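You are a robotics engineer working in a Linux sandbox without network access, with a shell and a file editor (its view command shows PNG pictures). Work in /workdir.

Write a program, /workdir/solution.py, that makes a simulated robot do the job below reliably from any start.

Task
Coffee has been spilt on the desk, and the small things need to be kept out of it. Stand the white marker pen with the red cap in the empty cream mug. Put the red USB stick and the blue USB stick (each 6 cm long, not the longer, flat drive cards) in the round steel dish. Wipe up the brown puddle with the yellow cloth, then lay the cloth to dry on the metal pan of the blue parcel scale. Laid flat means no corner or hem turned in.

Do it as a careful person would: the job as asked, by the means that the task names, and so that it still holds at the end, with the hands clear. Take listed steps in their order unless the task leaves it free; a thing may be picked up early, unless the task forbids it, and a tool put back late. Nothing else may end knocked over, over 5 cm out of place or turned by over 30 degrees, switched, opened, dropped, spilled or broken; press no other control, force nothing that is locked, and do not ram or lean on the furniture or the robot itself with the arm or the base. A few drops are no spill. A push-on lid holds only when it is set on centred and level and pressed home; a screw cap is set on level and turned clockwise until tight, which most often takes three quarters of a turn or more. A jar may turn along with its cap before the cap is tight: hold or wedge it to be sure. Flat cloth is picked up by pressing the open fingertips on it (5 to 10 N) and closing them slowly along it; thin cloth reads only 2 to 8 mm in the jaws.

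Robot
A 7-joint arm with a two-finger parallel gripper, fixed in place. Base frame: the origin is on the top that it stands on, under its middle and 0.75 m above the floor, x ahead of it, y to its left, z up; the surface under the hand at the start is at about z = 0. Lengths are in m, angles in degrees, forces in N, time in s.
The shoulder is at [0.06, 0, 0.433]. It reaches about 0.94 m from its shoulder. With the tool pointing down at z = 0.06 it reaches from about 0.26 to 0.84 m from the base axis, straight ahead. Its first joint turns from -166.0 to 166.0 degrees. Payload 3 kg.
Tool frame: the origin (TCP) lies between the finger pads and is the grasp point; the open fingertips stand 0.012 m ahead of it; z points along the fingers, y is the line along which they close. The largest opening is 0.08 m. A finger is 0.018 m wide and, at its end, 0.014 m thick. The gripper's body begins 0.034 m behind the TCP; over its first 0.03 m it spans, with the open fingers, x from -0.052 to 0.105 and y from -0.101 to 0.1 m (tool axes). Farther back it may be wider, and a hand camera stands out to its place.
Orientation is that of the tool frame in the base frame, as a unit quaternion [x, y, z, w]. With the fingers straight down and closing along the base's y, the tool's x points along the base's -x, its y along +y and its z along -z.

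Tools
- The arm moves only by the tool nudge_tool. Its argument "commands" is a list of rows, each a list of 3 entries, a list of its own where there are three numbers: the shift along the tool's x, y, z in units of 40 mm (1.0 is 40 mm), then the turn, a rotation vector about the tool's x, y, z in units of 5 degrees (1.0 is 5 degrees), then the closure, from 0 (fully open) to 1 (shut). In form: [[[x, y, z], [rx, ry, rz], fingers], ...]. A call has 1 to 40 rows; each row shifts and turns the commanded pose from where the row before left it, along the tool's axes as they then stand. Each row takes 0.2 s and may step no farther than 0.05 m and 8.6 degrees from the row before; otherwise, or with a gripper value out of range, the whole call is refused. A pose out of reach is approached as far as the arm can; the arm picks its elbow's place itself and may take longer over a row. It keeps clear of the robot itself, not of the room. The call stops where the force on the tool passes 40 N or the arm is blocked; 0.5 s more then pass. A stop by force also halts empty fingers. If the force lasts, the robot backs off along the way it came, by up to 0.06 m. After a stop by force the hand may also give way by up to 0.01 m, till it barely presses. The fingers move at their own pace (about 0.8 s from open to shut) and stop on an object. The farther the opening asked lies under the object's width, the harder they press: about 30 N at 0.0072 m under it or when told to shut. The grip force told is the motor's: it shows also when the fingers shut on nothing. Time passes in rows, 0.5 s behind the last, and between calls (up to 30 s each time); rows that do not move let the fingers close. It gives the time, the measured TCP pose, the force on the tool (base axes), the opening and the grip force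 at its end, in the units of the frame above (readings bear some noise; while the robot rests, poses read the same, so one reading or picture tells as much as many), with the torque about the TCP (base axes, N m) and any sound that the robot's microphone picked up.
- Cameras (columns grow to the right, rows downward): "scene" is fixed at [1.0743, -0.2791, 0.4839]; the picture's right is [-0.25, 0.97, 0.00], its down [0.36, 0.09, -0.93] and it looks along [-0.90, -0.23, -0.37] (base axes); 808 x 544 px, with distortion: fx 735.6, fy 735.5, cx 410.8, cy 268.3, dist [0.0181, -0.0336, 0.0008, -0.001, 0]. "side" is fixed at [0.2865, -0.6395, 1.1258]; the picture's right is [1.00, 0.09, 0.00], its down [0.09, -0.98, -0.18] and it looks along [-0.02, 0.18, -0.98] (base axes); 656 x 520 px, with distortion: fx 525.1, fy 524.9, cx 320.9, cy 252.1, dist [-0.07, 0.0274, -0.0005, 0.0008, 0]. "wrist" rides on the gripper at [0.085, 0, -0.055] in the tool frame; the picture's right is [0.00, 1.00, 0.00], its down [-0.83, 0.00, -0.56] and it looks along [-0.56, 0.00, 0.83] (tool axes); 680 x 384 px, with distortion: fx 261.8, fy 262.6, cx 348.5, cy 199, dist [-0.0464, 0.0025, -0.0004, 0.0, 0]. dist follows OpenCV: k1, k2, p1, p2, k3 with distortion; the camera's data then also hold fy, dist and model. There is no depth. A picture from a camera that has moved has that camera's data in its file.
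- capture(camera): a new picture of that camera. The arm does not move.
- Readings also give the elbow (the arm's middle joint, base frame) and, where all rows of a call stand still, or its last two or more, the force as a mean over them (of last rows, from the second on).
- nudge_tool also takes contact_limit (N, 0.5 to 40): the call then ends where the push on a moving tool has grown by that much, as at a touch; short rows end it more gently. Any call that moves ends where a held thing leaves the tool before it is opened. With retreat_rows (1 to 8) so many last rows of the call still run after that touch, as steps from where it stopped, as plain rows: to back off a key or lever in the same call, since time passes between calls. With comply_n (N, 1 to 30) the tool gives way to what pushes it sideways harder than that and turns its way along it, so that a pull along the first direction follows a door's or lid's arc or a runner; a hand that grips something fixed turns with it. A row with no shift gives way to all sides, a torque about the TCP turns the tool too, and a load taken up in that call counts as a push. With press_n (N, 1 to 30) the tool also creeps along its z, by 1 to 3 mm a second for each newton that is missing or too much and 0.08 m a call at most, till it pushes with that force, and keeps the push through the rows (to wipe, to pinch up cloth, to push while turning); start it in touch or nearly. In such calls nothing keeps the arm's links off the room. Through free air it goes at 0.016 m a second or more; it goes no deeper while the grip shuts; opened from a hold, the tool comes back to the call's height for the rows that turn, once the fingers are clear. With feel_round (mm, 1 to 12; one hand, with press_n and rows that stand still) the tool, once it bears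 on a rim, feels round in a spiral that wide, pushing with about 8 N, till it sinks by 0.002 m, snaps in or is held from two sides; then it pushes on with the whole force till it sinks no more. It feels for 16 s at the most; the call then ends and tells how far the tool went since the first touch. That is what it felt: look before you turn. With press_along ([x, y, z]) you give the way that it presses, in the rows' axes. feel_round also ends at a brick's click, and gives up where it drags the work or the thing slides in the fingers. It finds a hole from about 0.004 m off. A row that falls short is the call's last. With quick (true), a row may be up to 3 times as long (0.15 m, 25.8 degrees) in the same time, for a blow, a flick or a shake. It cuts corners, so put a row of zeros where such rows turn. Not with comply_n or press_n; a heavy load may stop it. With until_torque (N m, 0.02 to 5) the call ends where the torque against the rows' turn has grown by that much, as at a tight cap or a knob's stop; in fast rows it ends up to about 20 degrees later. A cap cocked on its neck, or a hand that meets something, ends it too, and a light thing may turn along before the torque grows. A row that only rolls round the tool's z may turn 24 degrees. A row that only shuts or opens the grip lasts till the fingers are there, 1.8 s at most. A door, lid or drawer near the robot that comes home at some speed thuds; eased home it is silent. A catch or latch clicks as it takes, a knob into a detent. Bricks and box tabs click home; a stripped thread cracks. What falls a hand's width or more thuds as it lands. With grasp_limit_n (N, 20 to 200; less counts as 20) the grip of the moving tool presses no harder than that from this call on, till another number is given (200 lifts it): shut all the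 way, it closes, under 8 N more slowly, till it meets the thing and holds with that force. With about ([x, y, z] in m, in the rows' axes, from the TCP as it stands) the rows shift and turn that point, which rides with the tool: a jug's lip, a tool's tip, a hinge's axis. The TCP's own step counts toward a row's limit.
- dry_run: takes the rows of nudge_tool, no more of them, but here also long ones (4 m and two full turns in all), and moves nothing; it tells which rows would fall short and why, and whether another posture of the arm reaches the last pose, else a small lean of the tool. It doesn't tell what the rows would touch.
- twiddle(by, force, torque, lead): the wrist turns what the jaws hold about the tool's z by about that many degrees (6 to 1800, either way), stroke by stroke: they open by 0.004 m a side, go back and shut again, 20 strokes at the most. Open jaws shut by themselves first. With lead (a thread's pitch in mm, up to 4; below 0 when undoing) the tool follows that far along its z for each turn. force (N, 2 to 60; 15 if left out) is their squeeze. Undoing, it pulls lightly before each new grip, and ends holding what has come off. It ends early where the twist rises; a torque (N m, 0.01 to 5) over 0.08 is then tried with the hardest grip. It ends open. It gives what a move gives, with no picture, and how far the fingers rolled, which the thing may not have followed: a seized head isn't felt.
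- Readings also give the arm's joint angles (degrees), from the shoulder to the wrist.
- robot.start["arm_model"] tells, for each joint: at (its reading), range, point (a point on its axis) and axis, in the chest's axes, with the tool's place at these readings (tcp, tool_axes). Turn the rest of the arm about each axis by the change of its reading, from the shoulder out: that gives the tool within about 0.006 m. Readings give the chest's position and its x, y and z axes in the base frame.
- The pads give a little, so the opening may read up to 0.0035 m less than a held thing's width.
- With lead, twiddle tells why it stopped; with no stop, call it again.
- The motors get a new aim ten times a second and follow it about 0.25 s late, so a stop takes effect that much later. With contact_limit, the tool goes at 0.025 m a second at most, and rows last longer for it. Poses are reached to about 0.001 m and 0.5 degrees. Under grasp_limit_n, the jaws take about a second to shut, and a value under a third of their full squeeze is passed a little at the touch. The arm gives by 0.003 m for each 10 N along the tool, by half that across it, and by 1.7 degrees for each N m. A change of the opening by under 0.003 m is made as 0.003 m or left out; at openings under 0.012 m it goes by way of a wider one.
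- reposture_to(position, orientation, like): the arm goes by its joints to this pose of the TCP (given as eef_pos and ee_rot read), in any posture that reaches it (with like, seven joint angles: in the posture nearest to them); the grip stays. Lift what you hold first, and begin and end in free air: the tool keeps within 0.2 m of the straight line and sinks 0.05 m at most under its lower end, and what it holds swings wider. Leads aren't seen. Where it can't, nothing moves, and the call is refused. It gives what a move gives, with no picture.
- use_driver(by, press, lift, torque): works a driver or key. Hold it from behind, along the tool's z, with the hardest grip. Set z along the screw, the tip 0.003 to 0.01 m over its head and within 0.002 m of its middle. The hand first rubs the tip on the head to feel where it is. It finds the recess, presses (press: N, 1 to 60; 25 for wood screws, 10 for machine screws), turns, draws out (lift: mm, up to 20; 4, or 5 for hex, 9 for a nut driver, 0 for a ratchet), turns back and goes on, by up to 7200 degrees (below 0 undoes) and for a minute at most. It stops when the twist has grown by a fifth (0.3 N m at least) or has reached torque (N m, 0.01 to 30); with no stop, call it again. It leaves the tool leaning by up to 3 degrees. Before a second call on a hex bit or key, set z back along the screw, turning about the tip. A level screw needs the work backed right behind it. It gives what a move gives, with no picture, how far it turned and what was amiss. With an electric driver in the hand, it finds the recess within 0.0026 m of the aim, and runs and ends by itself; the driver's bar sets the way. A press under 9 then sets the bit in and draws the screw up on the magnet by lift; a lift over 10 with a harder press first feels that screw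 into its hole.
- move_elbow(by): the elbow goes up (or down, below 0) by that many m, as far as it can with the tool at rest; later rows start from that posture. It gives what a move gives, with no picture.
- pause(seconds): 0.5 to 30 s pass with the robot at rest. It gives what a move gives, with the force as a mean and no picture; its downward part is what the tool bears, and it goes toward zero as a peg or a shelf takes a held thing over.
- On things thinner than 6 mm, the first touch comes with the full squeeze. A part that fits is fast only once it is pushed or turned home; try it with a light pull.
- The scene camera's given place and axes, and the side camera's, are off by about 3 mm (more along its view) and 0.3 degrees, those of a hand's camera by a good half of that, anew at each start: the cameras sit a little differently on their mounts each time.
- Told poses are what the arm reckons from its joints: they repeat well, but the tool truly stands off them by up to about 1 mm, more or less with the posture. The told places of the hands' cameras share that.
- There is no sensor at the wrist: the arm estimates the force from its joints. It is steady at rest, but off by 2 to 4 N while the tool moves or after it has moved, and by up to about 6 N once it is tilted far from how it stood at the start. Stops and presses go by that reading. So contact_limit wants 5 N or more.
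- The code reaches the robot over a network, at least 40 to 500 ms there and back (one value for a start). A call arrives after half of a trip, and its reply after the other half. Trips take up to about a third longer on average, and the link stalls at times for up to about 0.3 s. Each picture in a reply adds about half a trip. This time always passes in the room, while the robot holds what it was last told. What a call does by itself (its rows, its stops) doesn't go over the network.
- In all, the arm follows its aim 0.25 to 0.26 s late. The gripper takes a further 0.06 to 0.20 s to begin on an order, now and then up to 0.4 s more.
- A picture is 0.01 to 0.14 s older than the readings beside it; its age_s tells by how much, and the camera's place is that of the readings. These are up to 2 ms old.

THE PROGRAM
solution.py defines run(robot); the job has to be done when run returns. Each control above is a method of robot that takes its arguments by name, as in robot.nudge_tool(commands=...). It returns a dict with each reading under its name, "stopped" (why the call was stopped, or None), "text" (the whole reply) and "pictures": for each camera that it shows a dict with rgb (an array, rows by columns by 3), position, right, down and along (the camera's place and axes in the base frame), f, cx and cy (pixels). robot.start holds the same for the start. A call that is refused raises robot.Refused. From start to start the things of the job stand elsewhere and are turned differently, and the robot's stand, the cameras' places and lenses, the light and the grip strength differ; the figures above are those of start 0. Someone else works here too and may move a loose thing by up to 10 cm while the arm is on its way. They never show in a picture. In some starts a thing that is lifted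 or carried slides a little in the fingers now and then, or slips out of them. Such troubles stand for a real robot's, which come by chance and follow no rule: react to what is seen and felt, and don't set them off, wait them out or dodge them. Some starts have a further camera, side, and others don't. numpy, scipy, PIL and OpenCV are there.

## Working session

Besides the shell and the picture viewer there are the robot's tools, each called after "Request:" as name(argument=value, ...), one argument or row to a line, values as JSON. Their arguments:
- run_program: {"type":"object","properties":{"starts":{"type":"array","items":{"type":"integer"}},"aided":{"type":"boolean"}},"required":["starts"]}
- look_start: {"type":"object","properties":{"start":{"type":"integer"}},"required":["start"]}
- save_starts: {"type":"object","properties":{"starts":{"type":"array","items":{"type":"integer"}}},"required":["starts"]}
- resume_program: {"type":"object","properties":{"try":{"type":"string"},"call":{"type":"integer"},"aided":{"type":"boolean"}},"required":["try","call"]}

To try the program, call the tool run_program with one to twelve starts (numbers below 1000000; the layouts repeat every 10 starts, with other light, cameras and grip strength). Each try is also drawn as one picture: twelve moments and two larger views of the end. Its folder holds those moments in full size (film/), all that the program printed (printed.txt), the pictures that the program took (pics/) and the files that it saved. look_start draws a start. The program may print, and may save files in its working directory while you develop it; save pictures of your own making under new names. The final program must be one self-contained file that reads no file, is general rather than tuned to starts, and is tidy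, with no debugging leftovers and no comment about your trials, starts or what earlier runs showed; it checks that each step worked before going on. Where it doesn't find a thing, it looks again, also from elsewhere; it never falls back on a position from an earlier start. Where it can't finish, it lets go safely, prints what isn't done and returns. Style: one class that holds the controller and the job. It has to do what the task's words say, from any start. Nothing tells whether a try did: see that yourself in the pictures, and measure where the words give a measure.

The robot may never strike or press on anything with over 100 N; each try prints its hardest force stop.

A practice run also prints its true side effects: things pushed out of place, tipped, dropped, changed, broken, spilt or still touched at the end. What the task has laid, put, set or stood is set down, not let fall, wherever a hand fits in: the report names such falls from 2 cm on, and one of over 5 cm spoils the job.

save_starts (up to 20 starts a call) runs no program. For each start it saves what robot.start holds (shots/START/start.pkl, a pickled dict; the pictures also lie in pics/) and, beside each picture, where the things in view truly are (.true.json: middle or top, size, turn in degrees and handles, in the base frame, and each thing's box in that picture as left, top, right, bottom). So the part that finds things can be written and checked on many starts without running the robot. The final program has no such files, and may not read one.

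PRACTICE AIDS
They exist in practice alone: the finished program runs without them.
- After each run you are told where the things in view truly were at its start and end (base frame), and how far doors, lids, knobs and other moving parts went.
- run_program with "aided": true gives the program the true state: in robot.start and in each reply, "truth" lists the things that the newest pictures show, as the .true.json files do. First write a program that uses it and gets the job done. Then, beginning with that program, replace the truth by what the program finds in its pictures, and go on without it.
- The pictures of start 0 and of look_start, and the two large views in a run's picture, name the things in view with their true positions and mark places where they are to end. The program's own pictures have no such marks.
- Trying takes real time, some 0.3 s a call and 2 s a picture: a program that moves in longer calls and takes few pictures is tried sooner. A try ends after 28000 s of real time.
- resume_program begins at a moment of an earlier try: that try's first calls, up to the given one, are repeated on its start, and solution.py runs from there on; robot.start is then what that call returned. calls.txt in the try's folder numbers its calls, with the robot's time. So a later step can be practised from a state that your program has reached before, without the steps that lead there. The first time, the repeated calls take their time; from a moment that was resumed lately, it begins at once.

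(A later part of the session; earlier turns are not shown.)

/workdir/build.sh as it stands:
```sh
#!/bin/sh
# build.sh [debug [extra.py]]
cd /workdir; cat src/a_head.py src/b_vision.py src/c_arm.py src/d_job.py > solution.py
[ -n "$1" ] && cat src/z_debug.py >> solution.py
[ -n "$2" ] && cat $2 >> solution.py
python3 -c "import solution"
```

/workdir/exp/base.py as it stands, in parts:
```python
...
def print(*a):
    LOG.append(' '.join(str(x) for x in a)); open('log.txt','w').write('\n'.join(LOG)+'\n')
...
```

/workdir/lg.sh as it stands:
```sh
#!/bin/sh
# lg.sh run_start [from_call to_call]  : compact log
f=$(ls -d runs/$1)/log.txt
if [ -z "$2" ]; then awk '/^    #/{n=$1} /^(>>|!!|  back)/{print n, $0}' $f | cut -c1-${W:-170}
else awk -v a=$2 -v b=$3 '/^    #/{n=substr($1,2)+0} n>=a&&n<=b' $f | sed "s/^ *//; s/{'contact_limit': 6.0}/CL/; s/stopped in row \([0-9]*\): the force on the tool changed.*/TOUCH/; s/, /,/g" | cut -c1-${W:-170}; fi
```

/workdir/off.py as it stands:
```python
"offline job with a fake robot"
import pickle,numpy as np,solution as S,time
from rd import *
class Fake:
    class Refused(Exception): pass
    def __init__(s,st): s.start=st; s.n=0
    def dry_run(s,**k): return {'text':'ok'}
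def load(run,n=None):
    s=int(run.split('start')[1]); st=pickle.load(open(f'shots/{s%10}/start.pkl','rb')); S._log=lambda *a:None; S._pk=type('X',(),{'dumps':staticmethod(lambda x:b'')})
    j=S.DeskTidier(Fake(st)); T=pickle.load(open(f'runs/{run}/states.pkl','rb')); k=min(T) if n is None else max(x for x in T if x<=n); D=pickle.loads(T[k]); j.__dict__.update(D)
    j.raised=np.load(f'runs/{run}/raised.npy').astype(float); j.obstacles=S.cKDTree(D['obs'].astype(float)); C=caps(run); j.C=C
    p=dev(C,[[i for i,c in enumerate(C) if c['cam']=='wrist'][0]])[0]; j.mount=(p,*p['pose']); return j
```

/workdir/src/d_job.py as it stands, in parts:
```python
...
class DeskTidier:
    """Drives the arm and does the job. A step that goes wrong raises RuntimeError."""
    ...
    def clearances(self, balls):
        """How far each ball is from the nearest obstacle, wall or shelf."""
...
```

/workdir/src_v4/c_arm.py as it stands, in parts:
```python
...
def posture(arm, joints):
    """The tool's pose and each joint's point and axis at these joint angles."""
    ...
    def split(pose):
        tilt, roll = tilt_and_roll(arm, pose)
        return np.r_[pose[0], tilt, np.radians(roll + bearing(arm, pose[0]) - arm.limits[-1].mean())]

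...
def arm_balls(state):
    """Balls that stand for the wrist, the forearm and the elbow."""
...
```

```bash
cd /workdir && cat src/b_vision.py | sed -n 300,570p
```

```text
def barrel_fit(picture, ends, others):
    """From 0 to 1, how sharply a picture shows both sides of a marker between each pair of ends."""
    axes = (others - ends)[:, None]
    points = ends[:, None] + np.linspace(0.2, 0.92, 12)[:, None] * axes
    sideways = np.cross(axes, points - picture["position"])
    sideways /= np.linalg.norm(sideways, axis=2, keepdims=True)
    level = np.log(cv2.GaussianBlur(picture["image"], (0, 0), 0.8) + 12)
    steps = []
    for side in (-1, 1):
        inner, outer = (cv2.remap(level, project(picture, points + side * out * sideways).astype(
            np.float32), None, cv2.INTER_LINEAR) for out in MARKER_RADIUS + np.array([-0.001, 0.001]))
        steps.append(np.linalg.norm(outer - inner, axis=2))
    return np.mean(steps / (np.array(steps) + 0.3), axis=(0, 2))


def marker_in_hand(picture, pose, grip):
    """How the marker now sits in the fingers, judged by its red ends and its outline.

    A grip holds the marker's free tip and its axis in the tool's frame, and the lengths of the
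    red parts at its free and its held end.
    """
    # Points in the plane midway between the fingers are written as z + x i.
    flat = np.array([1j, 0, 1])

    def in_tool(points):
        return np.stack([points.imag, 0 * points.real, points.real], axis=-1)

    def in_room(points, aside):
        return pose[0] + (in_tool(points) + (0, aside, 0)) @ pose[1].T

    lens = (picture["position"] - pose[0]) @ pose[1] @ flat
    sights = np.arange(-75, 5, 0.25)
    rays = lens + 0.1 * np.exp(1j * np.radians(sights))
    pixels = project(picture, [in_room(rays, -0.0025), in_room(rays, 0.0025)]).astype(np.float32)
    level, saturation, hue = (cv2.remap(layer, pixels, None, cv2.INTER_NEAREST)
                              for layer in warmth(picture["image"]))
    red = ((level > 14) & (saturation > 0.25) & (hue < 0.4)).all(axis=0)
    tally = np.cumsum(np.where(red, 0.125, -0.125) * (level > 0).all(axis=0))

    turn, slide, shift = (values.ravel() for values in np.meshgrid(
        np.arange(-110, 111, 2), np.arange(-0.016, 0.031, 0.002), np.arange(-0.02, 0.021, 0.002)))
    swing = np.exp(1j * np.radians(turn))
    axis = grip.axis @ flat * swing
    tip = grip.tip @ flat * swing + (slide + 1j * shift) * axis
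    butt = tip - MARKER_LENGTH * axis
    facing = 1j * axis * MARKER_RADIUS * np.sign(((lens - tip) / axis).imag)
    possible = (axis.real > -0.2) & (abs((tip / axis).imag) < 0.016)
    score = np.where(possible, -0.15 * abs(turn) ** 0.5 - 80 * np.hypot(slide, shift), -np.inf)
    for end, inward in ((tip, -grip.reds[0]), (butt, grip.reds[1])):
        corners = end + [0.8 * facing, -0.8 * facing, facing + inward * axis]
        bounds = np.sort(np.angle(corners - lens, deg=True), axis=0)
        score += np.interp(bounds[-1], sights, tally) - np.interp(bounds[0], sights, tally)

    likely = np.argsort(score)[-1500:]
    outline = [barrel_fit(picture, in_room(butt[likely], aside), in_room(tip[likely], aside))
               for aside in np.linspace(-0.0028, 0.0028, 9)]
    best = likely[np.argmax(score[likely] + 12 * np.max(outline, axis=0))]
    return Record(tip=in_tool(tip[best]), axis=in_tool(axis[best]), reds=grip.reds)


def marker_foot(pictures, top):
    """Where the lower end stands of a marker whose upper end is at top."""
    feet = np.array([at_height(top, MUG_FLOOR) + out * unit(yaw)
                     for out in np.arange(0.002, 0.1, 0.003) for yaw in range(0, 360, 3)])
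    tops = np.tile(top, (len(feet), 1))
    return feet[np.argmax(sum(barrel_fit(picture, tops, feet) for picture in pictures))]


def mug_in_view(picture, centre):
    """Whether a picture from close beside the mug shows its wall where that should be."""
    beside = unit(heading(centre - picture["position"]) + 90)
    points = [at_height(centre, z) + out * beside
              for z in (0.03, 0.045, 0.06) for out in (-0.024, -0.018, 0.018, 0.024)]
    cream = is_beige(picture["image"]) | is_yellow(picture["image"])
    pixels = project(picture, points).astype(np.float32)[None]
    seen = cv2.remap((picture["clear"] & ~cream).astype(np.uint8), pixels, None, cv2.INTER_NEAREST)
    return seen.mean() < 0.45


def find_sticks(picture, colour, grid, z=STICK_HEIGHT / 2):
    """Patches of a colour that have the size of a USB stick's body, the best fitting first."""
    found = []
    for blob in colour_blobs(picture, colour, grid, z, 300e-6):
        ray = blob.centre - picture["position"]
        smear = 0.7 * STICK_HEIGHT * ray / abs(ray[2])
        long = blob.length - np.hypot(STICK_BODY[0], smear @ unit(blob.yaw))
        wide = blob.width - STICK_BODY[1] - abs(smear @ unit(blob.yaw + 90))
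        blob.misfit = abs(long) + abs(wide)
        if -0.011 < long < 0.013 and -0.011 < wide < 0.008:
            found.append(blob)
    return sorted(found, key=lambda stick: stick.misfit)


def agree(sightings):
    """Merge sightings of the same thing; those seen most often come first."""
    groups = []
    for sighting in sorted(sightings, key=lambda s: s.misfit):
        for group in groups:
            if apart(group[0].centre, sighting.centre) < 0.015:
                group.append(sighting)
                break
        else:
            groups.append([sighting])
    return [group[0] for group in sorted(groups, key=len, reverse=True)]


def find_cloth(pictures, grid, z=CLOTH_THICK, colour=is_yellow):
    """The yellow patch that is most like the cloth; yaw runs along one of its hems.

    spread is near 1 if it lies flat, and less if a corner or a hem is turned in.
    """
    share, count = colour_share(pictures, colour, grid, z)
    cells = max(1, round(0.003 / grid.cell))
    mask = grow(shrink(shrink(grow(share >= 0.5, cells), cells), cells), cells)
    patches = [patch for patch in blobs(mask, count > 0, grid, z, 0.15 * CLOTH_SIDE ** 2)
               if patch.area < 1.5 * CLOTH_SIDE ** 2]
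    for patch in patches:
        patch.misfit = abs(patch.length - CLOTH_SIDE) + abs(patch.width - CLOTH_SIDE)
    if not patches:
        return None
    cloth = min(patches, key=lambda patch: patch.misfit)
    hull = cv2.convexHull(cloth.points.astype(np.float32))
    cloth.outline = cv2.approxPolyDP(hull, 0.001, True)[:, 0]
    if len(cloth.outline) < 4:
        return None
    corners = max(map(np.array, combinations(cloth.outline, 4)), key=cv2.contourArea)
    spans = [apart(corners[first], corners[first - 1]) for first in range(4)]
    spans += [apart(*corners[first::2]) / np.sqrt(2) for first in (0, 1)]
    cloth.spread = min(min(spans) / CLOTH_SIDE, cloth.area / CLOTH_SIDE ** 2)
    sides = (cloth.outline - np.roll(cloth.outline, 1, axis=0)) @ (1, 1j)
    cloth.yaw = max(range(90), key=lambda yaw: abs(sides) @ np.exp(
        -(wrap(np.angle(sides, deg=True) - yaw, 90) / 14) ** 2))
    return cloth


def hem_offset(cloth, origin, outward):
    """How far from a point the hem lies that faces a heading."""
    points = cloth.points - origin[:2]
    strips = np.rint(points @ unit(outward + 90)[:2] / 0.008)
    reach = points @ unit(outward)[:2]
    return np.percentile([reach[strips == strip].max() for strip in np.unique(strips)], 65)


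def cloth_middle(cloth, support=None):
    """Midway between the hems; a hem that hangs off the support centred there does not count."""
    origin = cloth.centre if support is None else at_height(support, cloth.centre[2])
    middle = origin
    for yaw in (cloth.yaw, cloth.yaw + 90):
        ahead, behind = hem_offset(cloth, origin, yaw), hem_offset(cloth, origin, yaw + 180)
        if support is not None and max(ahead, behind) > CLOTH_SIDE / 2 + 0.015:
            offset = np.sign(ahead - behind) * (CLOTH_SIDE / 2 - min(ahead, behind))
        else:
            offset = (ahead - behind) / 2
        middle = middle + offset * unit(yaw)
    return middle


def fold_side(cloth, middle):
    """The heading of the hem or corner where the cloth falls most short of a square."""
    def lack(turn):
        reach = (cloth.outline - middle[:2]) @ unit(cloth.yaw + turn)[:2]
        return CLOTH_SIDE / 2 * abs(unit(turn)).sum() - reach.max()

    return cloth.yaw + max(range(0, 360, 45), key=lack)


def depth_inside(cloth, point):
    """How far inside the cloth's outline a point lies."""
    return cv2.pointPolygonTest(cloth.outline, (float(point[0]), float(point[1])), True)


def find_stains(pictures, grid, least_area):
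    """Brown patches on the desk, the largest first."""
    share, count = colour_share(pictures, is_brown, grid, 0.0)
    mask = grow(shrink(share >= 0.5, 1), 1)
    stains = blobs(mask, count >= min(2, len(pictures)), grid, 0.0, least_area)
    return sorted(stains, key=lambda stain: -stain.area)


# ---------------------------------------------------------------------------------- the room

def raised_points(pictures):
    """Points on things that stand above the desk, by stereo from pictures taken side by side."""
    first = pictures[0]
    eye = np.asarray(first["position"], float)
    cell = eye[2] / 170
    grid = square(eye + 1.3 * eye[2] * np.asarray(first["along"]), 300 * cell, cell)

    def detail(picture):
        image, shown = top_view(picture, grid, 0.0)
        level = np.log(image + 12)
        fine = cv2.GaussianBlur(level, (0, 0), 0.8) - cv2.GaussianBlur(level, (0, 0), 3.0)
        return fine * shrink(shown, 4)[..., None]

    def power(a, b):
        return cv2.blur(cv2.transform(a * b, np.full((1, 3), 1 / 3)), (7, 7))

    reference, *others = [detail(picture) for picture in pictures]
    own = power(reference, reference)
    heights = eye[2] * (1 - 1 / np.arange(0.94, eye[2] / max(eye[2] - 0.15, 0.4 * eye[2]), 0.025))
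    marked = np.nonzero((own > 0.04 ** 2) & ((reference ** 2).mean(axis=2) > 0.6 * own))
    match = np.ones((len(heights), len(marked[0])), np.float32)
    for picture, other in zip(pictures[1:], others):
        lens = np.asarray(picture["position"], float)
        for layer, z in zip(match, heights):
            near, far = 1 - z / eye[2], lens[2] / (lens[2] - z)
            corner = lens[:2] + far * (eye[:2] + near * (grid.origin - eye[:2]) - lens[:2])
            warp = np.c_[near * far * np.eye(2), (corner - grid.origin) / cell]
            moved = cv2.warpAffine(other, warp, own.shape,
                                   flags=cv2.INTER_LINEAR | cv2.WARP_INVERSE_MAP)
            likeness = 2 * power(reference, moved) / (own + power(moved, moved) + 2e-4)
            np.minimum(layer, likeness[marked], out=layer)
    level, best = match.argmax(axis=0), match.max(axis=0)
    rival = np.where(abs(np.arange(len(heights))[:, None] - level) > 4, match, 0).max(axis=0)
    z = heights[level][:, None]
    places = eye[:2] + (grid.origin + cell * np.c_[marked[::-1]] - eye[:2]) * (1 - z / eye[2])
    points = np.c_[places, z][(best > 0.72) & (best > rival + 0.2) & (heights[level] > 0.014)]
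    points = clustered(clustered(points, 0.009, 12), 0.02, 30)
    return clustered(np.unique(np.rint(points / 0.003), axis=0) * 0.003, 0.03, 12)


def clustered(points, radius, least):
    """Those of the points that have company."""
    if not len(points):
        return points
    return points[cKDTree(points).query_ball_point(points, radius, return_length=True) >= least]


def desk_edges(pictures, grid):
    """The edges of the desk that are in view, each as an outward normal and an offset along it."""
    beige, count = colour_share(pictures, is_beige, grid, 0.0)
    beyond = grow(shrink(beige > 0.6, 5), 5)
    desk = grow(shrink((beige <= 0.6) & (count > 0), 3), 3)
    border = grid.origin + grid.cell * np.argwhere(grow(beyond, 1) & grow(desk, 1))[:, ::-1]
    top = grid.origin + grid.cell * np.argwhere(desk & (count > 1))[:, ::-1]
    if not len(border) or not len(top):
        return []

    def edge(angle):
        normal = unit(angle)[:2]
        facing = border[sample(beyond, grid, border + 0.012 * normal)] @ normal
        facing = np.sort(facing[facing > np.percentile(top[::20] @ normal, 85)])
        if not len(facing):
            return Record(length=0.0)
        votes = np.searchsorted(facing, facing + 0.005) - np.searchsorted(facing, facing - 0.005)
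        return Record(normal=unit(angle), offset=facing[votes.argmax()],
                      length=votes.max() * grid.cell / 2)

    longest = max(np.arange(0, 360, 0.5), key=lambda angle: edge(angle).length)
    return [side for side in map(edge, longest + 90.0 * np.arange(4)) if side.length > 0.08]


def common_patch(pictures, colour, centre, radius, heights):
    """Where, near a centre, the pictures agree best on a patch of a colour."""
    grid = square(centre, radius, 0.001)
    patches = []
    for z in heights:
        share, count = colour_share(pictures, colour, grid, z)
        patches += blobs((share > 0.6) & (disc(grid.size // 2) > 0), count > 1, grid, z, 40e-6)
    return max(patches, key=lambda patch: patch.area / (pictures[0]["position"] - patch.centre)[2] ** 2,
               default=None)
```

```bash
cd /workdir && ./build.sh && cp solution.py /tmp/clean.py && cmp solution.py sol_v1.py; ls runs | tail -30 | tr '\n' ' '; python3 - <<'E'
import glob,re
import numpy as np
for f in sorted(glob.glob('runs/01[78]_*/log.txt')+glob.glob('runs/020_*/log.txt')):
    Q=[]
    for l in open(f):
        m=re.search(r'#(\d+) .* q (\[[-\d,]+\])',l)
        if m: Q.append([int(m[1])]+eval(m[2]))
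    Q=np.array(Q)
    i=np.argmax(abs(Q[:,3]))
    print(f[5:-8],len(Q),'max|q3|',Q[i], 'minq2',Q[:,2].min(), 'n>60',(abs(Q[:,3])>60).sum())
E
```

```text
018_start48 018_start50 018_start51 018_start52 018_start53 018_start54 018_start55 018_start56 018_start57 018_start59 019_start60 019_start61 019_start62 019_start63 019_start64 019_start65 019_start66 019_start67 019_start68 019_start69 020_start70 020_start71 020_start72 020_start73 020_start74 020_start75 020_start76 020_start77 020_start78 020_start79 017_start40 145 max|q3| [227 -66  48  22  98 -26  39 -69] minq2 -10 n>60 0
017_start41 170 max|q3| [ 289  -50   63   30   72  -34   53 -193] minq2 -11 n>60 0
017_start42 145 max|q3| [ 26  48  10 -24 144 -13  18  51] minq2 -11 n>60 0
017_start43 154 max|q3| [  80   19   37   34  104  -23   97 -176] minq2 -10 n>60 0
017_start44 146 max|q3| [ 35   8  -2 -42 149   2  47  12] minq2 -13 n>60 0
017_start45 158 max|q3| [140  25  56 -27  94  36  39  93] minq2 -10 n>60 0
017_start46 169 max|q3| [  61   28   37   23   99  -19   98 -180] minq2 -10 n>60 0
017_start47 178 max|q3| [133  -6   1  33 154   2  45   5] minq2 -11 n>60 0
017_start48 176 max|q3| [ 27  18  14 -48 144   7  18  37] minq2 -12 n>60 0
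017_start49 157 max|q3| [ 151  146  -44 -163   88  -27   58  -48] minq2 -85 n>60 89
018_start48 164 max|q3| [ 98  71  34 -82 153  -7  22  97] minq2 -12 n>60 4
018_start50 145 max|q3| [227 -66  49  22  96 -26  40 -75] minq2 -10 n>60 0
018_start51 163 max|q3| [ 26  23  13 -47 144   6  18  37] minq2 -12 n>60 0
018_start52 157 max|q3| [  5  19  -8  32 155   5  57  -4] minq2 -10 n>60 0
018_start53 179 max|q3| [  66    0   20   30  127   -1   79 -167] minq2 -10 n>60 0
018_start54 192 max|q3| [  66  -42   50   63  112  -34  102 -156] minq2 -10 n>60 1
018_start55 169 max|q3| [  63   -8   45   36   97  -31  109 -179] minq2 -10 n>60 0
018_start56 155 max|q3| [131  92 -20 -84 157 -32  43  23] minq2 -26 n>60 4
018_start57 147 max|q3| [130  69  -8 -50 161  -9  44   6] minq2 -13 n>60 0
018_start59 146 max|q3| [  5 -51 -10  47 155   8  58  -6] minq2 -10 n>60 0
020_start70 180 max|q3| [126  24  56 -72 142   6  24  94] minq2 -10 n>60 4
020_start71 227 max|q3| [ 26  21  13 -44 144   2  18  40] minq2 -11 n>60 0
020_start72 180 max|q3| [ 35  55  -3 -41 150   2  47  12] minq2 -12 n>60 0
020_start73 382 max|q3| [220  30  -7 -42 153  -5  58   5] minq2 -17 n>60 0
020_start74 339 max|q3| [  96  -67   51   69  127  -11   71 -124] minq2 -17 n>60 3
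020_start75 154 max|q3| [  96  100   22  -88  159 -121  -27  111] minq2 -10 n>60 4
020_start76 93 max|q3| [ 159  142   17 -121  165   24   39  -18] minq2 -46 n>60 10
020_start77 224 max|q3| [ 97  98  27 -72 140  35  50 -26] minq2 -12 n>60 9
020_start78 198 max|q3| [123  70  62 -73 142  17  44 100] minq2 -10 n>60 4
020_start79 150 max|q3| [ 277   97  -43 -151  123  -49   26   67] minq2 -60 n>60 20
```

```bash
cd /workdir && f(){ W=200 ./lg.sh $1 $2 $3 | grep -v cap | grep -v TRUE | sed 's/ F \[[^]]*\]//; s/ gap [0-9.]* [0-9.]*//' | cut -c1-130; }; echo 49; f 017_start49 108 152; echo 56; f 018_start56 118 142; echo 76; f 020_start76 135 175
```

```text
49
#108 t 125.2 7  <[465,-482,208] y-49 t-4> q [-15,37,-36,112,35,37,-22]  
#110 t 126.3 1  <[490,-512,208] y-49 t-5> q [-18,42,-35,102,34,41,-21]  
#112 t 127.6 2  <[522,-486,207] y-50 t-4> q [-14,43,-36,102,35,42,-18]  
= measure blue stick {centre=[541,-573,4] yaw=111.7 lift=0 misfit=0.008082} cpu0.2
= choose {grasp=<[540,-571,15] y-50 t-12> gap=0.042 pitch=-12 cost=12.71} cpu0.0
>> pick blue stick {grasp=<[540,-571,15] y-50 t-12> gap=0.042 pitch=-12 cost=12.71}
#115 t 130.3 4  <[536,-566,90] y-50 t-11> q [-28,63,-26,82,42,32,-22]  
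#116 t 132.6 8 CL <[540,-570,60] y-50 t-11> q [-29,68,-25,77,42,32,-22]  
= lower 0 cpu0.0
= still_there blue stick [1,-1,0] cpu0.0
#118 t 135.8 12 CL <[541,-572,15] y-50 t-12> q [-32,74,-23,71,42,30,-22]  
= lower 0 cpu0.0
#119 t 137.6 1  <[541,-572,15] y-50 t-12> q [-32,74,-23,71,42,30,-22]  
#120 t 139.2 5  <[536,-565,90] y-50 t-12> q [-27,63,-27,82,43,32,-23]  
= choose {cost=7.026 rest=<[300,-250,28] y-135 t-11>} cpu0.1
#122 t 143.4 16  <[299,-250,83] y-134 t-11> q [13,39,-34,150,78,10,41]  
= measure dish {centre=[321,-264,42] score=0.4533} cpu0.0
= recheck dish [[1,-5,0],pic] cpu0.1
#124 t 147.5 16 CL <[301,-255,28] y-134 t-12> q [5,49,-26,141,94,9,27] TOUCH
= lower 0.008175 cpu0.0
#125 t 148.3 1  <[300,-255,30] y-134 t-12> q [5,49,-26,141,93,9,28]  
#126 t 149.6 3  <[300,-255,30] y-134 t-12> q [5,49,-26,141,93,9,28]  
#127 t 150.8 3  <[301,-254,83] y-134 t-11> q [12,39,-33,150,77,10,41]  
#128 t 151.9 2  <[302,-254,131] y-134 t-11> q [25,31,-48,156,61,14,54]  
= choose {cost=0.9323} cpu0.0
#130 t 155.5 14  <[306,-248,220] y-45 t12> q [62,10,-104,157,16,39,-12]  
#132 t 156.7 1  <[333,-277,220] y-45 t12> q [61,-9,-109,150,-14,40,10]  
#134 t 158.0 2  <[363,-248,222] y-45 t12> q [65,-10,-107,149,-13,41,15]  
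= stick_in_dish blue stick True cpu0.8
>> wipe_puddle
= choose {cost=0.6852} cpu0.0
#137 t 161.6 9  <[679,-82,187] y-7 t5> q [129,-49,-131,103,-45,56,26]  
#139 t 162.8 2  <[720,-87,190] y-7 t5> q [134,-54,-132,92,-45,60,24]  
#141 t 163.9 1  <[724,-50,188] y-8 t4> q [138,-54,-133,92,-44,60,28]  
#143 t 165.5 0 {'by': 0.15} <[725,-48,188] y-7 t4> q [154,-44,-155,94,-22,52,16]  
= stains_at [{centre=[741,-92,0] yaw=-161.8 length=0.06482 area=0.003374 whole=True}] cpu0.9
= find_puddle {centre=[741,-92,0] yaw=-161.8 length=0.06482 area=0.003374 whole=True} cpu1.1
>> locate pan
= choose {cost=2.779} cpu0.1
#145 t 168.6 8  <[638,-284,211] y42 t11> q [120,-45,-137,98,-47,61,-38]  
#147 t 169.7 1  <[673,-303,211] y42 t12> q [124,-51,-138,87,-48,66,-41]  
#149 t 171.1 2  <[692,-266,211] y42 t11> q [127,-52,-137,86,-48,67,-37]  
#151 t 172.7 0 {'by': 0.15} <[692,-266,212] y42 t11> q [146,-44,-163,88,-27,58,-48]  
= measure pan {centre=[663,-315,32] score=0.745 yaw=90} cpu0.6
>> locate cloth
= measure cloth {centre=[599,-55,4] yaw=3 length=0.1646 area=0.02606 whole=True misfit=0.008071 spread=0.9695} cpu0.3
= guesses cloth [[599,-55,4]] cpu0.3
= choose {cost=4.093} cpu0.1
56
#118 t 127.3 1  <[704,68,15] y-31 t-11> q [12,58,-6,101,-9,12,50]  
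#119 t 128.9 5  <[698,70,88] y-31 t-12> q [12,46,-6,109,-12,16,51]  
= choose {cost=8.598 rest=<[351,71,28] y-90 t-12>} cpu0.2
#121 t 133.1 16  <[351,70,84] y-90 t-11> q [48,27,-20,165,15,-5,105]  
= measure dish {centre=[376,79,42] score=0.4783} cpu0.0
= recheck dish [[4,-1,0],pic] cpu0.1
#123 t 136.9 16 CL <[353,71,29] y-89 t-11> q [39,40,-12,158,14,-12,106] TOUCH
= lower 0.008575 cpu0.0
#124 t 137.7 1  <[354,71,30] y-89 t-11> q [39,40,-12,159,14,-12,106]  
#125 t 138.9 3  <[354,71,30] y-89 t-11> q [39,40,-12,159,14,-12,106]  
#126 t 140.2 3  <[354,71,84] y-89 t-11> q [48,28,-17,163,31,-4,92]  
#127 t 141.2 2  <[355,72,130] y-89 t-12> q [72,19,-41,167,24,5,98]  
= choose {cost=2.909} cpu0.1
#129 t 144.9 15  <[355,73,221] y14 t12> q [79,-26,-75,163,-38,45,27]  
#131 t 146.0 2  <[394,83,221] y13 t11> q [92,-20,-84,157,-32,43,23]  
#133 t 147.1 2  <[384,123,221] y13 t11> q [98,-19,-84,157,-29,42,27]  
#135 t 148.5 0 {'by': 0.15} <[384,122,221] y13 t11> q [88,-9,-71,158,-13,38,15]  
= stick_in_dish blue stick True cpu0.9
>> wipe_puddle
= choose {cost=0.7811} cpu0.0
#137 t 151.8 9  <[504,451,186] y45 t5> q [78,44,-37,102,32,52,-20]  
#139 t 152.9 2  <[534,479,189] y45 t4> q [74,49,-36,91,32,56,-18]  
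#141 t 154.0 2  <[506,508,189] y45 t4> q [77,49,-35,91,32,56,-14]  
76
#136 t 160.6 2  <[406,128,212] y13 t19> q [15,5,5,148,2,47,4]  
= stick_in_dish red stick True cpu1.0
>> stow_stick blue stick
>> locate blue stick
= guesses blue stick [[704,64,4]] cpu0.4
= choose {cost=2.877} cpu0.1
#139 t 164.6 9  <[595,94,207] y-29 t-4> q [18,20,-8,131,-1,26,42]  
#141 t 165.8 2  <[635,103,208] y-28 t-5> q [18,24,-7,123,-1,28,41]  
#143 t 166.9 1  <[627,142,208] y-29 t-5> q [21,25,-7,123,-1,29,46]  
= measure blue stick {centre=[706,67,4] yaw=-177.6 lift=0 misfit=0.005207} cpu0.2
= choose {grasp=<[704,68,15] y-31 t-12> gap=0.05 pitch=-12 cost=8.31} cpu0.1
>> pick blue stick {grasp=<[704,68,15] y-31 t-12> gap=0.05 pitch=-12 cost=8.31}
#146 t 169.6 4  <[698,71,89] y-31 t-11> q [17,47,-10,108,-2,16,44]  
#147 t 171.8 8 CL <[704,68,61] y-31 t-12> q [16,52,-10,106,-2,14,44]  
= lower 0 cpu0.0
= still_there blue stick [1,0,0] cpu0.0
#149 t 175.0 12 CL <[705,68,15] y-32 t-12> q [16,58,-9,101,-2,12,45]  
= lower 0 cpu0.0
#150 t 176.2 1  <[706,68,15] y-31 t-12> q [16,58,-9,101,-2,12,45]  
#151 t 178.0 5  <[698,72,90] y-31 t-12> q [18,47,-11,109,-2,16,44]  
= choose {cost=15.48 rest=<[359,61,28] y-59 t-12>} cpu0.2
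INJECT blue stick 13 16
#153 t 182.4 16  <[388,63,144] y-57 t-11> q [64,17,-44,168,1,-2,78]  ['heard: thud']
#154 t 183.6 3  <[388,63,144] y-57 t-11> q [64,17,-44,168,1,-2,78]  
#155 t 184.8 1  <[388,63,144] y-57 t-11> q [64,17,-44,168,1,-2,78]  
!! stow_stick RuntimeError('the blue stick slipped out of the fingers')
>> let_go
#156 t 186.4 3  <[388,63,144] y-57 t-11> q [64,17,-44,168,1,-2,78]  
#157 t 187.5 2  <[387,63,179] y-57 t-11> q [98,11,-79,170,-3,6,80]  
>> stow_stick blue stick
= choose {cost=3.174} cpu0.1
#159 t 190.7 12  <[353,73,221] y14 t12> q [142,17,-121,165,24,39,-18]  
#161 t 191.7 1  <[392,83,222] y14 t11> q [132,9,-114,158,14,38,-10]  
#163 t 192.7 1  <[382,121,220] y14 t11> q [136,9,-113,158,16,38,-5]  
= stick_in_dish blue stick True cpu1.1
>> wipe_puddle
= choose {cost=41.73} cpu0.2
#166 t 197.3 11  <[492,359,205] y72 t-3> q [158,-46,-118,122,-54,45,1] stopped in row 11: the arm was blocked; the commanded pose 
#167 t 198.2 2  <[490,358,206] y72 t-3> q [157,-45,-118,123,-54,45,1] stopped in row 2: the arm was blocked (forearm on something 
!! stains_at RuntimeError('the arm ran into something')
!! find_puddle RuntimeError('the arm ran into something')
!! wipe_puddle RuntimeError('the arm ran into something')
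>> let_go
>> wipe_puddle
= choose {cost=43.2} cpu0.2
#169 t 200.6 2  <[495,372,205] y75 t-3> q [161,-45,-120,121,-53,44,-2] stopped in row 2: the arm was blocked; the commanded pose i
#170 t 201.7 2  <[485,356,207] y71 t-3> q [157,-45,-118,123,-54,45,2] stopped in row 2: the arm was blocked; the commanded pose is
!! stains_at RuntimeError('the arm ran into something')
!! find_puddle RuntimeError('the arm ran into something')
!! wipe_puddle RuntimeError('the arm ran into something')
>> let_go
>> wipe_puddle
= choose {cost=45.21} cpu0.2
#172 t 204.8 2  <[495,375,208] y75 t-4> q [161,-45,-120,120,-54,45,-2] stopped in row 2: the arm was blocked (forearm on something
#173 t 205.9 2  <[483,358,209] y71 t-3> q [156,-45,-117,124,-55,46,3] stopped in row 2: the arm was blocked; the commanded pose is
!! stains_at RuntimeError('the arm ran into something')
!! find_puddle RuntimeError('the arm ran into something')
!! wipe_puddle RuntimeError('the arm ran into something')
>> let_go
RSS 278
```

```bash
cd /workdir && python3 - <<'E'
import pickle,numpy as np
st=pickle.load(open('shots/9/start.pkl','rb'))
m=st['arm_model']
for k,v in m.items(): print(k,v)
for s in range(10):
    st=pickle.load(open(f'shots/{s}/start.pkl','rb')); print(s,st['eef_pos'],st['joint angles'],list(st['pictures']))
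E
```

```text
at [-41.93, -6.25, -1.03, 138.49, -0.16, 47.79, -42.82]
range [[-164.0, 164.0], [-99.0, 99.0], [-164.0, 164.0], [6.0, 174.0], [-164.0, 164.0], [-33.0, 179.0], [-209.0, 119.0]]
point [[0.06, 0.0, 0.0], [0.06, 0.0, 0.0], [0.0344, 0.023, 0.3142], [0.0944, -0.0329, 0.3231], [0.3433, -0.2641, 0.1261], [0.3433, -0.2641, 0.1261], [0.4078, -0.3239, 0.0191]]
axis [[0.0, 0.0, 1.0], [0.6683, 0.7439, 0.0], [-0.081, 0.0728, 0.9941], [0.6814, 0.7319, 0.0019], [0.5428, -0.5035, -0.6722], [0.68, 0.7332, -0.0001], [-0.0004, 0.0003, -1.0]]
slides [False, False, False, False, False, False, False]
tcp [0.4078, -0.3239, -0.0809]
tool_axes [[-1.0, 0.0005, 0.0004], [0.0005, 1.0, 0.0003], [-0.0004, 0.0003, -1.0]]
0 [0.3009, -0.3809, 0.2683] [-57.7, -0.2, 0.0, 146.6, 0.0, 33.6, -57.6] ['scene', 'wrist', 'side']
1 [0.3051, -0.3124, 0.3409] [-51.8, -18.5, 0.0, 153.1, 0.0, 45.4, -51.8] ['scene', 'wrist', 'side']
2 [0.3992, -0.0185, 0.3131] [-2.3, -26.0, -0.9, 164.5, -0.6, 41.5, -2.7] ['scene', 'wrist', 'side']
3 [0.3993, -0.0958, 0.3152] [-15.3, -23.7, -0.5, 162.2, -0.3, 41.5, -15.8] ['scene', 'wrist', 'side']
4 [0.4789, -0.0164, 0.2808] [10.8, -7.0, -13.4, 152.1, -2.7, 34.7, -0.2] ['scene', 'wrist', 'side']
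5 [0.4881, 0.1112, 0.2973] [12.0, -5.5, 2.6, 147.3, 0.4, 38.1, 14.3] ['scene', 'wrist', 'side']
6 [0.3185, 0.3886, 0.3681] [53.4, -9.2, 2.9, 139.1, 0.6, 50.1, 55.9] ['scene', 'wrist', 'side']
7 [0.4063, -0.0584, 0.3522] [-8.9, -28.8, -0.7, 160.0, -0.5, 48.9, -9.3] ['scene', 'wrist', 'side']
8 [0.4051, -0.3572, 0.3058] [-45.5, 1.8, -0.4, 136.7, 0.0, 41.4, -45.9] ['scene', 'wrist', 'side']
9 [0.4078, -0.3239, 0.3521] [-41.9, -6.3, -1.0, 138.5, -0.2, 47.8, -42.8] ['scene', 'wrist', 'side']
```

```bash
cd /workdir && ls runs/020_start76; sed -n '165,170p' runs/020_start76/calls.txt | cut -c1-400; f(){ W=200 ./lg.sh $1 $2 $3 | grep -v cap | grep -v TRUE | sed 's/ gap [0-9.]* [0-9.]*//' | cut -c1-170; }; echo 79; f 020_start79 255 300
```

```text
calls.txt
caps.pkl
film
film.png
log.txt
pics
printed.txt
raised.npy
solution.py
states.pkl
165 194.4 s dry_run
166 197.3 s nudge_tool
167 198.2 s nudge_tool
168 198.7 s dry_run
169 200.6 s nudge_tool
170 201.7 s nudge_tool
79
#255 t 305.5 13  <[307,-239,221] y-43 t11> F [1.0,0.1,-0.6] q [26,-12,-75,158,-20,39,14]  
#257 t 307.1 1  <[336,-266,221] y-44 t12> F [1.4,0.7,-0.6] q [57,-9,-103,151,-14,40,10]  
#259 t 308.3 1  <[364,-238,221] y-44 t12> F [-0.5,0.7,0.7] q [63,-10,-104,150,-14,40,16]  
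= stick_in_dish blue stick False cpu1.0
>> locate blue stick
= choose {cost=0.2706} cpu0.0
#262 t 310.8 2  <[334,-288,180] y-46 t12> F [-0.7,0.7,0.0] q [73,-21,-124,146,-30,38,21]  
#264 t 312.1 2  <[362,-317,180] y-46 t11> F [0.4,1.4,-0.1] q [78,-26,-128,139,-33,42,24]  
#266 t 313.3 1  <[392,-290,180] y-46 t11> F [0.4,0.3,-0.2] q [82,-26,-127,139,-32,42,27]  
#268 t 315.0 0 {'by': 0.15} <[392,-290,180] y-46 t11> F [0.4,0.7,0.1] q [98,-20,-142,140,-18,38,18]  
= measure blue stick {centre=[412,-404,4] yaw=99.73 lift=0 misfit=0.00766} cpu0.2
= choose {cost=0.9795} cpu0.0
#270 t 317.5 2  <[372,-360,194] y-48 t5> F [0.7,-0.4,0.4] q [93,-19,-144,138,-21,34,15]  
#272 t 318.7 1  <[399,-388,193] y-49 t5> F [1.1,0.0,-0.4] q [92,-26,-142,129,-27,38,19]  
#274 t 319.9 1  <[428,-364,193] y-49 t5> F [0.1,-0.5,-1.6] q [95,-26,-141,129,-27,38,23]  
= measure blue stick {centre=[413,-403,4] yaw=98.06 lift=0 misfit=0.00693} cpu0.2
= choose {grasp=<[413,-403,14] y-81 t0> gap=0.036 pitch=0 cost=20.03} cpu0.2
>> pick blue stick {grasp=<[413,-403,14] y-81 t0> gap=0.036 pitch=0 cost=20.03}
#277 t 323.4 5  <[414,-403,88] y-81 t0> F [0.6,0.4,0.4] q [97,-43,-151,123,-49,26,67]  
#278 t 325.7 8 CL <[414,-403,59] y-81 t0> F [0.7,0.8,-1.4] q [92,-51,-146,119,-61,30,74]  
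= lower 0 cpu0.0
= still_there blue stick [3,0,0] cpu0.0
#280 t 329.1 12 CL <[416,-403,13] y-81 t0> F [1.4,-0.3,0.1] q [92,-59,-147,114,-68,30,78]  
= lower 0 cpu0.0
#281 t 330.4 1  <[416,-403,13] y-81 t0> F [1.3,-0.4,0.2] q [92,-59,-147,114,-68,30,78]  
#282 t 332.1 5  <[414,-400,60] y-82 t0> F [-0.8,0.1,0.2] q [88,-53,-142,119,-64,32,76] stopped in row 5: the arm was blocked (forearm on something outside);  
#283 t 333.1 2  <[414,-401,30] y-82 t0> F [-0.6,-0.2,-0.5] q [90,-57,-145,116,-67,31,77]  
!! pick RuntimeError('the arm ran into something')
!! stow_stick RuntimeError('the arm ran into something')
>> let_go
#284 t 334.4 6  <[413,-398,60] y-82 t0> F [1.2,0.4,-1.3] q [88,-53,-142,119,-65,32,76] stopped in row 3: the arm was blocked (forearm on something outside);  
#285 t 335.5 2  <[413,-398,12] y-82 t0> F [-0.9,0.2,5.9] q [91,-59,-146,114,-69,30,78]  
!! let_go RuntimeError('the arm ran into something')
>> let_go
#286 t 337.7 6  <[416,-396,60] y-81 t0> F [-0.1,-0.2,0.0] q [87,-53,-142,119,-66,33,77] stopped in row 4: the arm was blocked (forearm on something outside);  
#287 t 338.9 2  <[416,-396,13] y-81 t0> F [-1.1,-0.2,1.1] q [91,-60,-146,114,-70,31,79] stopped in row 2: the force on the tool passed its limit at 40 N (the  
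!! let_go RuntimeError('the arm ran into something')
RSS 291
```

```bash
cd /workdir && grep -h "= choose" runs/01[78]_*/log.txt | python3 -c "
import sys,re,collections
import numpy as np
D=collections.defaultdict(list)
for l in sys.stdin:
    k='marker_grasp' if 'grip=' in l else 'stick_grasp' if 'grasp=' in l else 'stand' if 'stand=' in l else 'rest' if 'rest=' in l else 'slide' if 'end=' in l else 'drag' if 'start=' in l else 'view'
    D[k].append(float(re.search(r'cost=([-\d.e]+)',l)[1]))
for k,v in D.items(): print(k,len(v),np.percentile(v,[50,90,97]).round(1),sorted(v)[-6:])
"
```

```text
view 523 [0.4 1.2 2.7] [3.418, 3.815, 4.093, 4.241, 4.263, 4.518]
marker_grasp 24 [4.  7.7 8.6] [7.399, 7.464, 7.481, 7.855, 7.987, 10.05]
stand 24 [2.1 3.5 5.4] [2.538, 2.779, 2.898, 3.813, 5.095, 6.122]
stick_grasp 44 [ 7.  12.6 16.4] [12.42, 12.71, 15.22, 15.54, 16.82, 18.98]
rest 41 [6.4 7.8 8.5] [7.7, 7.762, 8.04, 8.107, 8.598, 20.36]
slide 145 [1.8 4.2 5.2] [4.981, 5.256, 5.282, 5.316, 5.602, 6.123]
drag 20 [2.3 4.6 6.7] [3.044, 3.258, 4.28, 4.461, 5.857, 7.709]
```

```bash
cd /workdir && cat > t9.py <<'E'
import glob,re,pickle,sys,numpy as np,solution as S
from off import Fake
for g in sys.argv[1:]:
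  for d in sorted(glob.glob('runs/'+g)):
    s=int(d.split('start')[1]); st=pickle.load(open(f'shots/{s%10}/start.pkl','rb'))
    j=S.DeskTidier(Fake(st)); T=pickle.load(open(d+'/states.pkl','rb')); D=pickle.loads(T[min(T)]); j.arm=D['arm']; j.walls=D['walls']; j.obstacles=S.cKDTree(np.full((1,3),9.))
    R=[]
    for l in open(d+'/log.txt'):
        m=re.search(r'#(\d+) .* q (\[[-\d,]+\])',l)
        if m:
            c=j.clearances(S.arm_balls(S.posture(j.arm,np.array(eval(m[2]),float)))); R.append((round(c.min()*1000),int(c.argmin()),int(m[1]),'BLOCK' if 'blocked' in l else ''))
    print(d[5:],sorted(R)[:3],[r for r in R if r[3]][:2])
E
python3 t9.py '017*' '018*' '020*' | cut -c1-170
```

```text
017_start40 [(24, 2, 109, ''), (30, 2, 107, ''), (44, 2, 111, '')] []
017_start41 [(11, 3, 289, ''), (25, 3, 288, ''), (26, 2, 128, '')] []
017_start42 [(8, 3, 115, ''), (14, 3, 119, ''), (17, 3, 117, '')] []
017_start43 [(23, 2, 128, ''), (34, 2, 126, ''), (46, 2, 130, '')] []
017_start44 [(65, 1, 110, ''), (69, 1, 108, ''), (74, 2, 245, '')] []
017_start45 [(31, 1, 135, ''), (43, 3, 270, ''), (44, 3, 271, '')] []
017_start46 [(6, 3, 114, ''), (9, 3, 119, ''), (16, 3, 115, '')] []
017_start47 [(26, 1, 109, ''), (27, 1, 275, ''), (30, 1, 301, '')] []
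017_start48 [(34, 1, 126, ''), (36, 1, 114, ''), (49, 1, 112, '')] []
017_start49 [(23, 3, 255, ''), (31, 3, 270, ''), (36, 1, 110, '')] []
018_start48 [(38, 1, 144, ''), (51, 1, 146, ''), (52, 1, 142, '')] []
018_start50 [(24, 2, 109, ''), (32, 1, 107, ''), (42, 2, 111, '')] []
018_start51 [(15, 3, 246, ''), (27, 2, 111, ''), (30, 3, 245, '')] []
018_start52 [(3, 3, 141, ''), (12, 3, 143, ''), (12, 3, 144, '')] []
018_start53 [(43, 1, 61, ''), (55, 1, 309, ''), (56, 1, 124, '')] []
018_start54 [(24, 2, 108, ''), (36, 1, 287, ''), (36, 2, 106, '')] []
018_start55 [(26, 3, 119, ''), (28, 3, 114, ''), (31, 1, 274, '')] []
018_start56 [(9, 3, 119, ''), (11, 3, 114, ''), (17, 3, 115, '')] []
018_start57 [(33, 1, 110, ''), (43, 1, 108, ''), (46, 1, 112, '')] []
018_start59 [(28, 1, 110, ''), (36, 1, 112, ''), (39, 1, 108, '')] []
020_start70 [(28, 2, 169, ''), (40, 2, 171, ''), (54, 2, 173, '')] []
020_start71 [(34, 2, 240, ''), (36, 3, 249, ''), (37, 3, 245, '')] []
020_start72 [(29, 3, 150, ''), (29, 3, 151, ''), (30, 1, 308, '')] []
020_start73 [(59, 0, 220, ''), (60, 0, 377, ''), (60, 0, 508, '')] []
020_start74 [(29, 2, 150, ''), (32, 2, 152, ''), (44, 5, 94, '')] []
020_start75 [(32, 3, 129, ''), (34, 3, 259, ''), (37, 3, 258, '')] []
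020_start76 [(-1, 5, 173, 'BLOCK'), (0, 5, 166, 'BLOCK'), (1, 5, 167, 'BLOCK')] [(0, 5, 166, 'BLOCK'), (1, 5, 167, 'BLOCK')]
020_start77 [(33, 1, 271, ''), (33, 1, 273, ''), (44, 1, 275, '')] []
020_start78 [(35, 1, 169, ''), (40, 1, 171, ''), (43, 1, 167, '')] []
020_start79 [(-14, 3, 277, ''), (-13, 3, 278, ''), (-11, 3, 286, 'BLOCK')] [(-10, 3, 282, 'BLOCK'), (-10, 3, 284, 'BLOCK')]
```

```bash
cd /workdir && for s in 71 73 75 79 74; do echo == $s; grep -n -A14 "INJECT marker" runs/020_start$s/log.txt >/dev/null; W=150 ./lg.sh 020_start$s | grep -v "let_go\|locate" | sed -n '4,16p' | cut -c1-150; done
```

```text
== 71
#53 >> pick marker {grasp=<[322,115,16] y2 t31> gap=0.042 pitch=32 cost=0.3602 grip={tip=[94,0,68] axis=[848,0,530]}}
#60 >> bring_marker {grasp=<[322,115,16] y2 t31> gap=0.042 pitch=32 cost=0.3602 grip={tip=[94,0,68] axis=[848,0,530]}}
#64 !! bring_marker RuntimeError('the marker slipped out of the fingers')
#64 !! stand_marker RuntimeError('the marker slipped out of the fingers')
#65 >> stand_marker
#93 >> pick marker {grasp=<[335,-215,48] y-147 t31> gap=0.042 pitch=32 cost=6.073 grip={tip=[94,0,68] axis=[848,0,530]}}
#99 !! pick RuntimeError('the fingers did not get the marker')
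#99 !! stand_marker RuntimeError('the fingers did not get the marker')
#101 >> stand_marker
#122 >> pick marker {grasp=<[335,-214,48] y-147 t31> gap=0.042 pitch=32 cost=8.103 grip={tip=[94,0,68] axis=[848,0,530]}}
#128 !! pick RuntimeError('the fingers did not get the marker')
#128 !! stand_marker RuntimeError('the fingers did not get the marker')
#130 >> stand_marker
== 73
#52 >> pick marker {grasp=<[220,313,16] y68 t31> gap=0.042 pitch=32 cost=2.202 grip={tip=[94,0,68] axis=[848,0,530]}}
#59 >> bring_marker {grasp=<[220,313,16] y68 t31> gap=0.042 pitch=32 cost=2.202 grip={tip=[94,0,68] axis=[848,0,530]}}
#63 !! bring_marker RuntimeError('the marker slipped out of the fingers')
#63 !! stand_marker RuntimeError('the marker slipped out of the fingers')
#64 >> stand_marker
#85 >> survey [5]
#120   back -1 edges [{normal=[707,707,0] offset=0.8574 length=0.567},{normal=[-707,707,0] offset=0.1039 length=0.4335},{normal=[707,-707,0] offset=0.
#134 >> pick marker {grasp=<[459,154,16] y-74 t31> gap=0.042 pitch=32 cost=26.59 grip={tip=[94,0,68] axis=[848,0,530]}}
#138 !! still_there RuntimeError('the marker is not where it was')
#138 !! pick RuntimeError('the marker is not where it was')
#138 !! stand_marker RuntimeError('the marker is not where it was')
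#139 >> stand_marker
#160 >> survey [5]
== 75
#52 >> pick marker {grasp=<[312,183,16] y8 t22> gap=0.042 pitch=22 cost=7.5 grip={tip=[103,0,49] axis=[927,0,375]}}
#59 >> bring_marker {grasp=<[312,183,16] y8 t22> gap=0.042 pitch=22 cost=7.5 grip={tip=[103,0,49] axis=[927,0,375]}}
#63 !! bring_marker RuntimeError('the marker slipped out of the fingers')
#63 !! stand_marker RuntimeError('the marker slipped out of the fingers')
#64 >> stand_marker
#85 >> pick marker {grasp=<[415,162,15] y-158 t13> gap=0.042 pitch=14 cost=16.5 grip={tip=[102,0,32] axis=[970,0,242]}}
#91 !! pick RuntimeError('the hand met something on its way to the marker')
#91 !! stand_marker RuntimeError('the hand met something on its way to the marker')
#92 >> stand_marker
#92 !! choose RuntimeError('the arm cannot get there')
#92 !! marker_in_mug RuntimeError('the arm cannot get there')
#92 !! stand_marker RuntimeError('the arm cannot get there')
#92 >> stand_marker
== 79
#52 >> pick marker {grasp=<[352,-71,16] y-73 t31> gap=0.042 pitch=32 cost=7.465 grip={tip=[94,0,68] axis=[848,0,530]}}
#59 >> bring_marker {grasp=<[352,-71,16] y-73 t31> gap=0.042 pitch=32 cost=7.465 grip={tip=[94,0,68] axis=[848,0,530]}}
#63 !! bring_marker RuntimeError('the marker slipped out of the fingers')
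#63 !! stand_marker RuntimeError('the marker slipped out of the fingers')
#64 >> stand_marker
#85 >> pick marker {grasp=<[412,-228,15] y-232 t13> gap=0.042 pitch=14 cost=27.12 grip={tip=[108,0,33] axis=[970,0,242]}}
#91 !! pick RuntimeError('the hand met something on its way to the marker')
#91 !! stand_marker RuntimeError('the hand met something on its way to the marker')
#92 >> stand_marker
#113 >> pick marker {grasp=<[412,-228,15] y-232 t13> gap=0.042 pitch=14 cost=29.12 grip={tip=[108,0,33] axis=[970,0,242]}}
#119 !! pick RuntimeError('the hand met something on its way to the marker')
#119 !! stand_marker RuntimeError('the hand met something on its way to the marker')
#120 >> stand_marker
== 74
#52 >> pick marker {grasp=<[304,54,16] y5 t32> gap=0.042 pitch=32 cost=4.284 grip={tip=[89,0,64] axis=[848,0,530]}}
#59 >> bring_marker {grasp=<[304,54,16] y5 t32> gap=0.042 pitch=32 cost=4.284 grip={tip=[89,0,64] axis=[848,0,530]}}
#63 !! bring_marker RuntimeError('the marker slipped out of the fingers')
#63 !! stand_marker RuntimeError('the marker slipped out of the fingers')
#64 >> stand_marker
#85 >> pick marker {grasp=<[455,-1,16] y-42 t31> gap=0.042 pitch=32 cost=9.975 grip={tip=[94,0,68] axis=[848,0,530]}}
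#92 >> bring_marker {grasp=<[455,-1,16] y-42 t31> gap=0.042 pitch=32 cost=9.975 grip={tip=[94,0,68] axis=[848,0,530]}}
#109 >> stow_stick red stick
#116 >> pick red stick {grasp=<[498,-211,15] y40 t12> gap=0.036 pitch=12 cost=1.717}
#120 !! still_there RuntimeError('the red stick is not where it was')
#120 !! pick RuntimeError('the red stick is not where it was')
#120 !! stow_stick RuntimeError('the red stick is not where it was')
#121 >> stow_stick red stick
```

```bash
cd /workdir && python3 rd.py 3 0.75 020_start71:90,96 020_start73:82,138 020_start75:82,89 020_start79:82,89 020_start74:82 >/dev/null; python3 rd.py 3 0.75 020_start71:90-91,96-97 020_start73:82-83,138 020_start75:82-83,89 020_start79:82-83,89 020_start74:82-83; W=200 ./lg.sh 020_start75 85 97 | cut -c1-200
```

```text
#85 cap33 wrist
= measure marker {centre=[451,177,9] yaw=21.79 lift=0 misfit=0.008725} cpu0.2
= choose {grasp=<[415,162,15] y-158 t13> gap=0.042 pitch=14 cost=16.5 grip={tip=[102,0,32] axis=[970,0,242]}} cpu0.0
>> pick marker {grasp=<[415,162,15] y-158 t13> gap=0.042 pitch=14 cost=16.5 grip={tip=[102,0,32] axis=[970,0,242]}}
#87 t 118.3 26  <[408,160,89] y-158 t14> F [-0.2,2.0,-0.5] gap 0.0419 0.1 q [2,31,11,139,-136,4,-56]  
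#88 t 120.7 8 CL <[415,162,60] y-158 t14> F [-0.9,2.4,0.4] gap 0.0419 0.0 q [1,37,13,135,-138,7,-54]  
= lower 0 cpu0.0
#89 cap34 wrist
= still_there marker [-2,-1,0] cpu0.0
#90 t 124.5 12 CL <[413,162,25] y-158 t14> F [-0.2,2.1,-1.8] gap 0.0419 0.0 q [-2,43,15,132,-141,11,-53] TOUCH
#91 t 125.9 3 CL <[413,162,24] y-158 t14> F [-0.8,2.1,-1.5] gap 0.0419 0.0 q [-2,44,15,132,-141,11,-53] TOUCH
= lower 0.008979 cpu0.0
!! pick RuntimeError('the hand met something on its way to the marker')
!! stand_marker RuntimeError('the hand met something on its way to the marker')
>> let_go
#92 t 128.0 6  <[414,162,181] y-158 t13> F [-0.4,0.9,-1.0] gap 0.0419 0.0 q [48,18,-35,143,-122,-14,-62]  
>> stand_marker
!! choose RuntimeError('the arm cannot get there')
!! marker_in_mug RuntimeError('the arm cannot get there')
!! stand_marker RuntimeError('the arm cannot get there')
>> let_go
>> stand_marker
!! choose RuntimeError('the arm cannot get there')
!! marker_in_mug RuntimeError('the arm cannot get there')
!! stand_marker RuntimeError('the arm cannot get there')
>> let_go
>> stand_marker
!! choose RuntimeError('the arm cannot get there')
!! marker_in_mug RuntimeError('the arm cannot get there')
!! stand_marker RuntimeError('the arm cannot get there')
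>> let_go
>> stand_marker
!! choose RuntimeError('the arm cannot get there')
!! marker_in_mug RuntimeError('the arm cannot get there')
!! stand_marker RuntimeError('the arm cannot get there')
>> let_go
>> stow_stick red stick
>> locate red stick
= guesses red stick [[372,160,4],[221,169,4],[572,443,4]] cpu0.4
= choose {cost=6.802} cpu0.3
#94 t 135.5 23  <[337,142,208] y27 t-4> F [0.4,1.1,-1.5] gap 0.0799 0.0 q [92,28,-78,152,-118,-33,113]  
#95 cap35 wrist
#96 t 137.4 2  <[302,124,207] y27 t-5> F [0.7,1.7,-0.7] gap 0.0799 0.1 q [100,22,-88,159,-121,-27,111]  
#97 cap36 wrist
```

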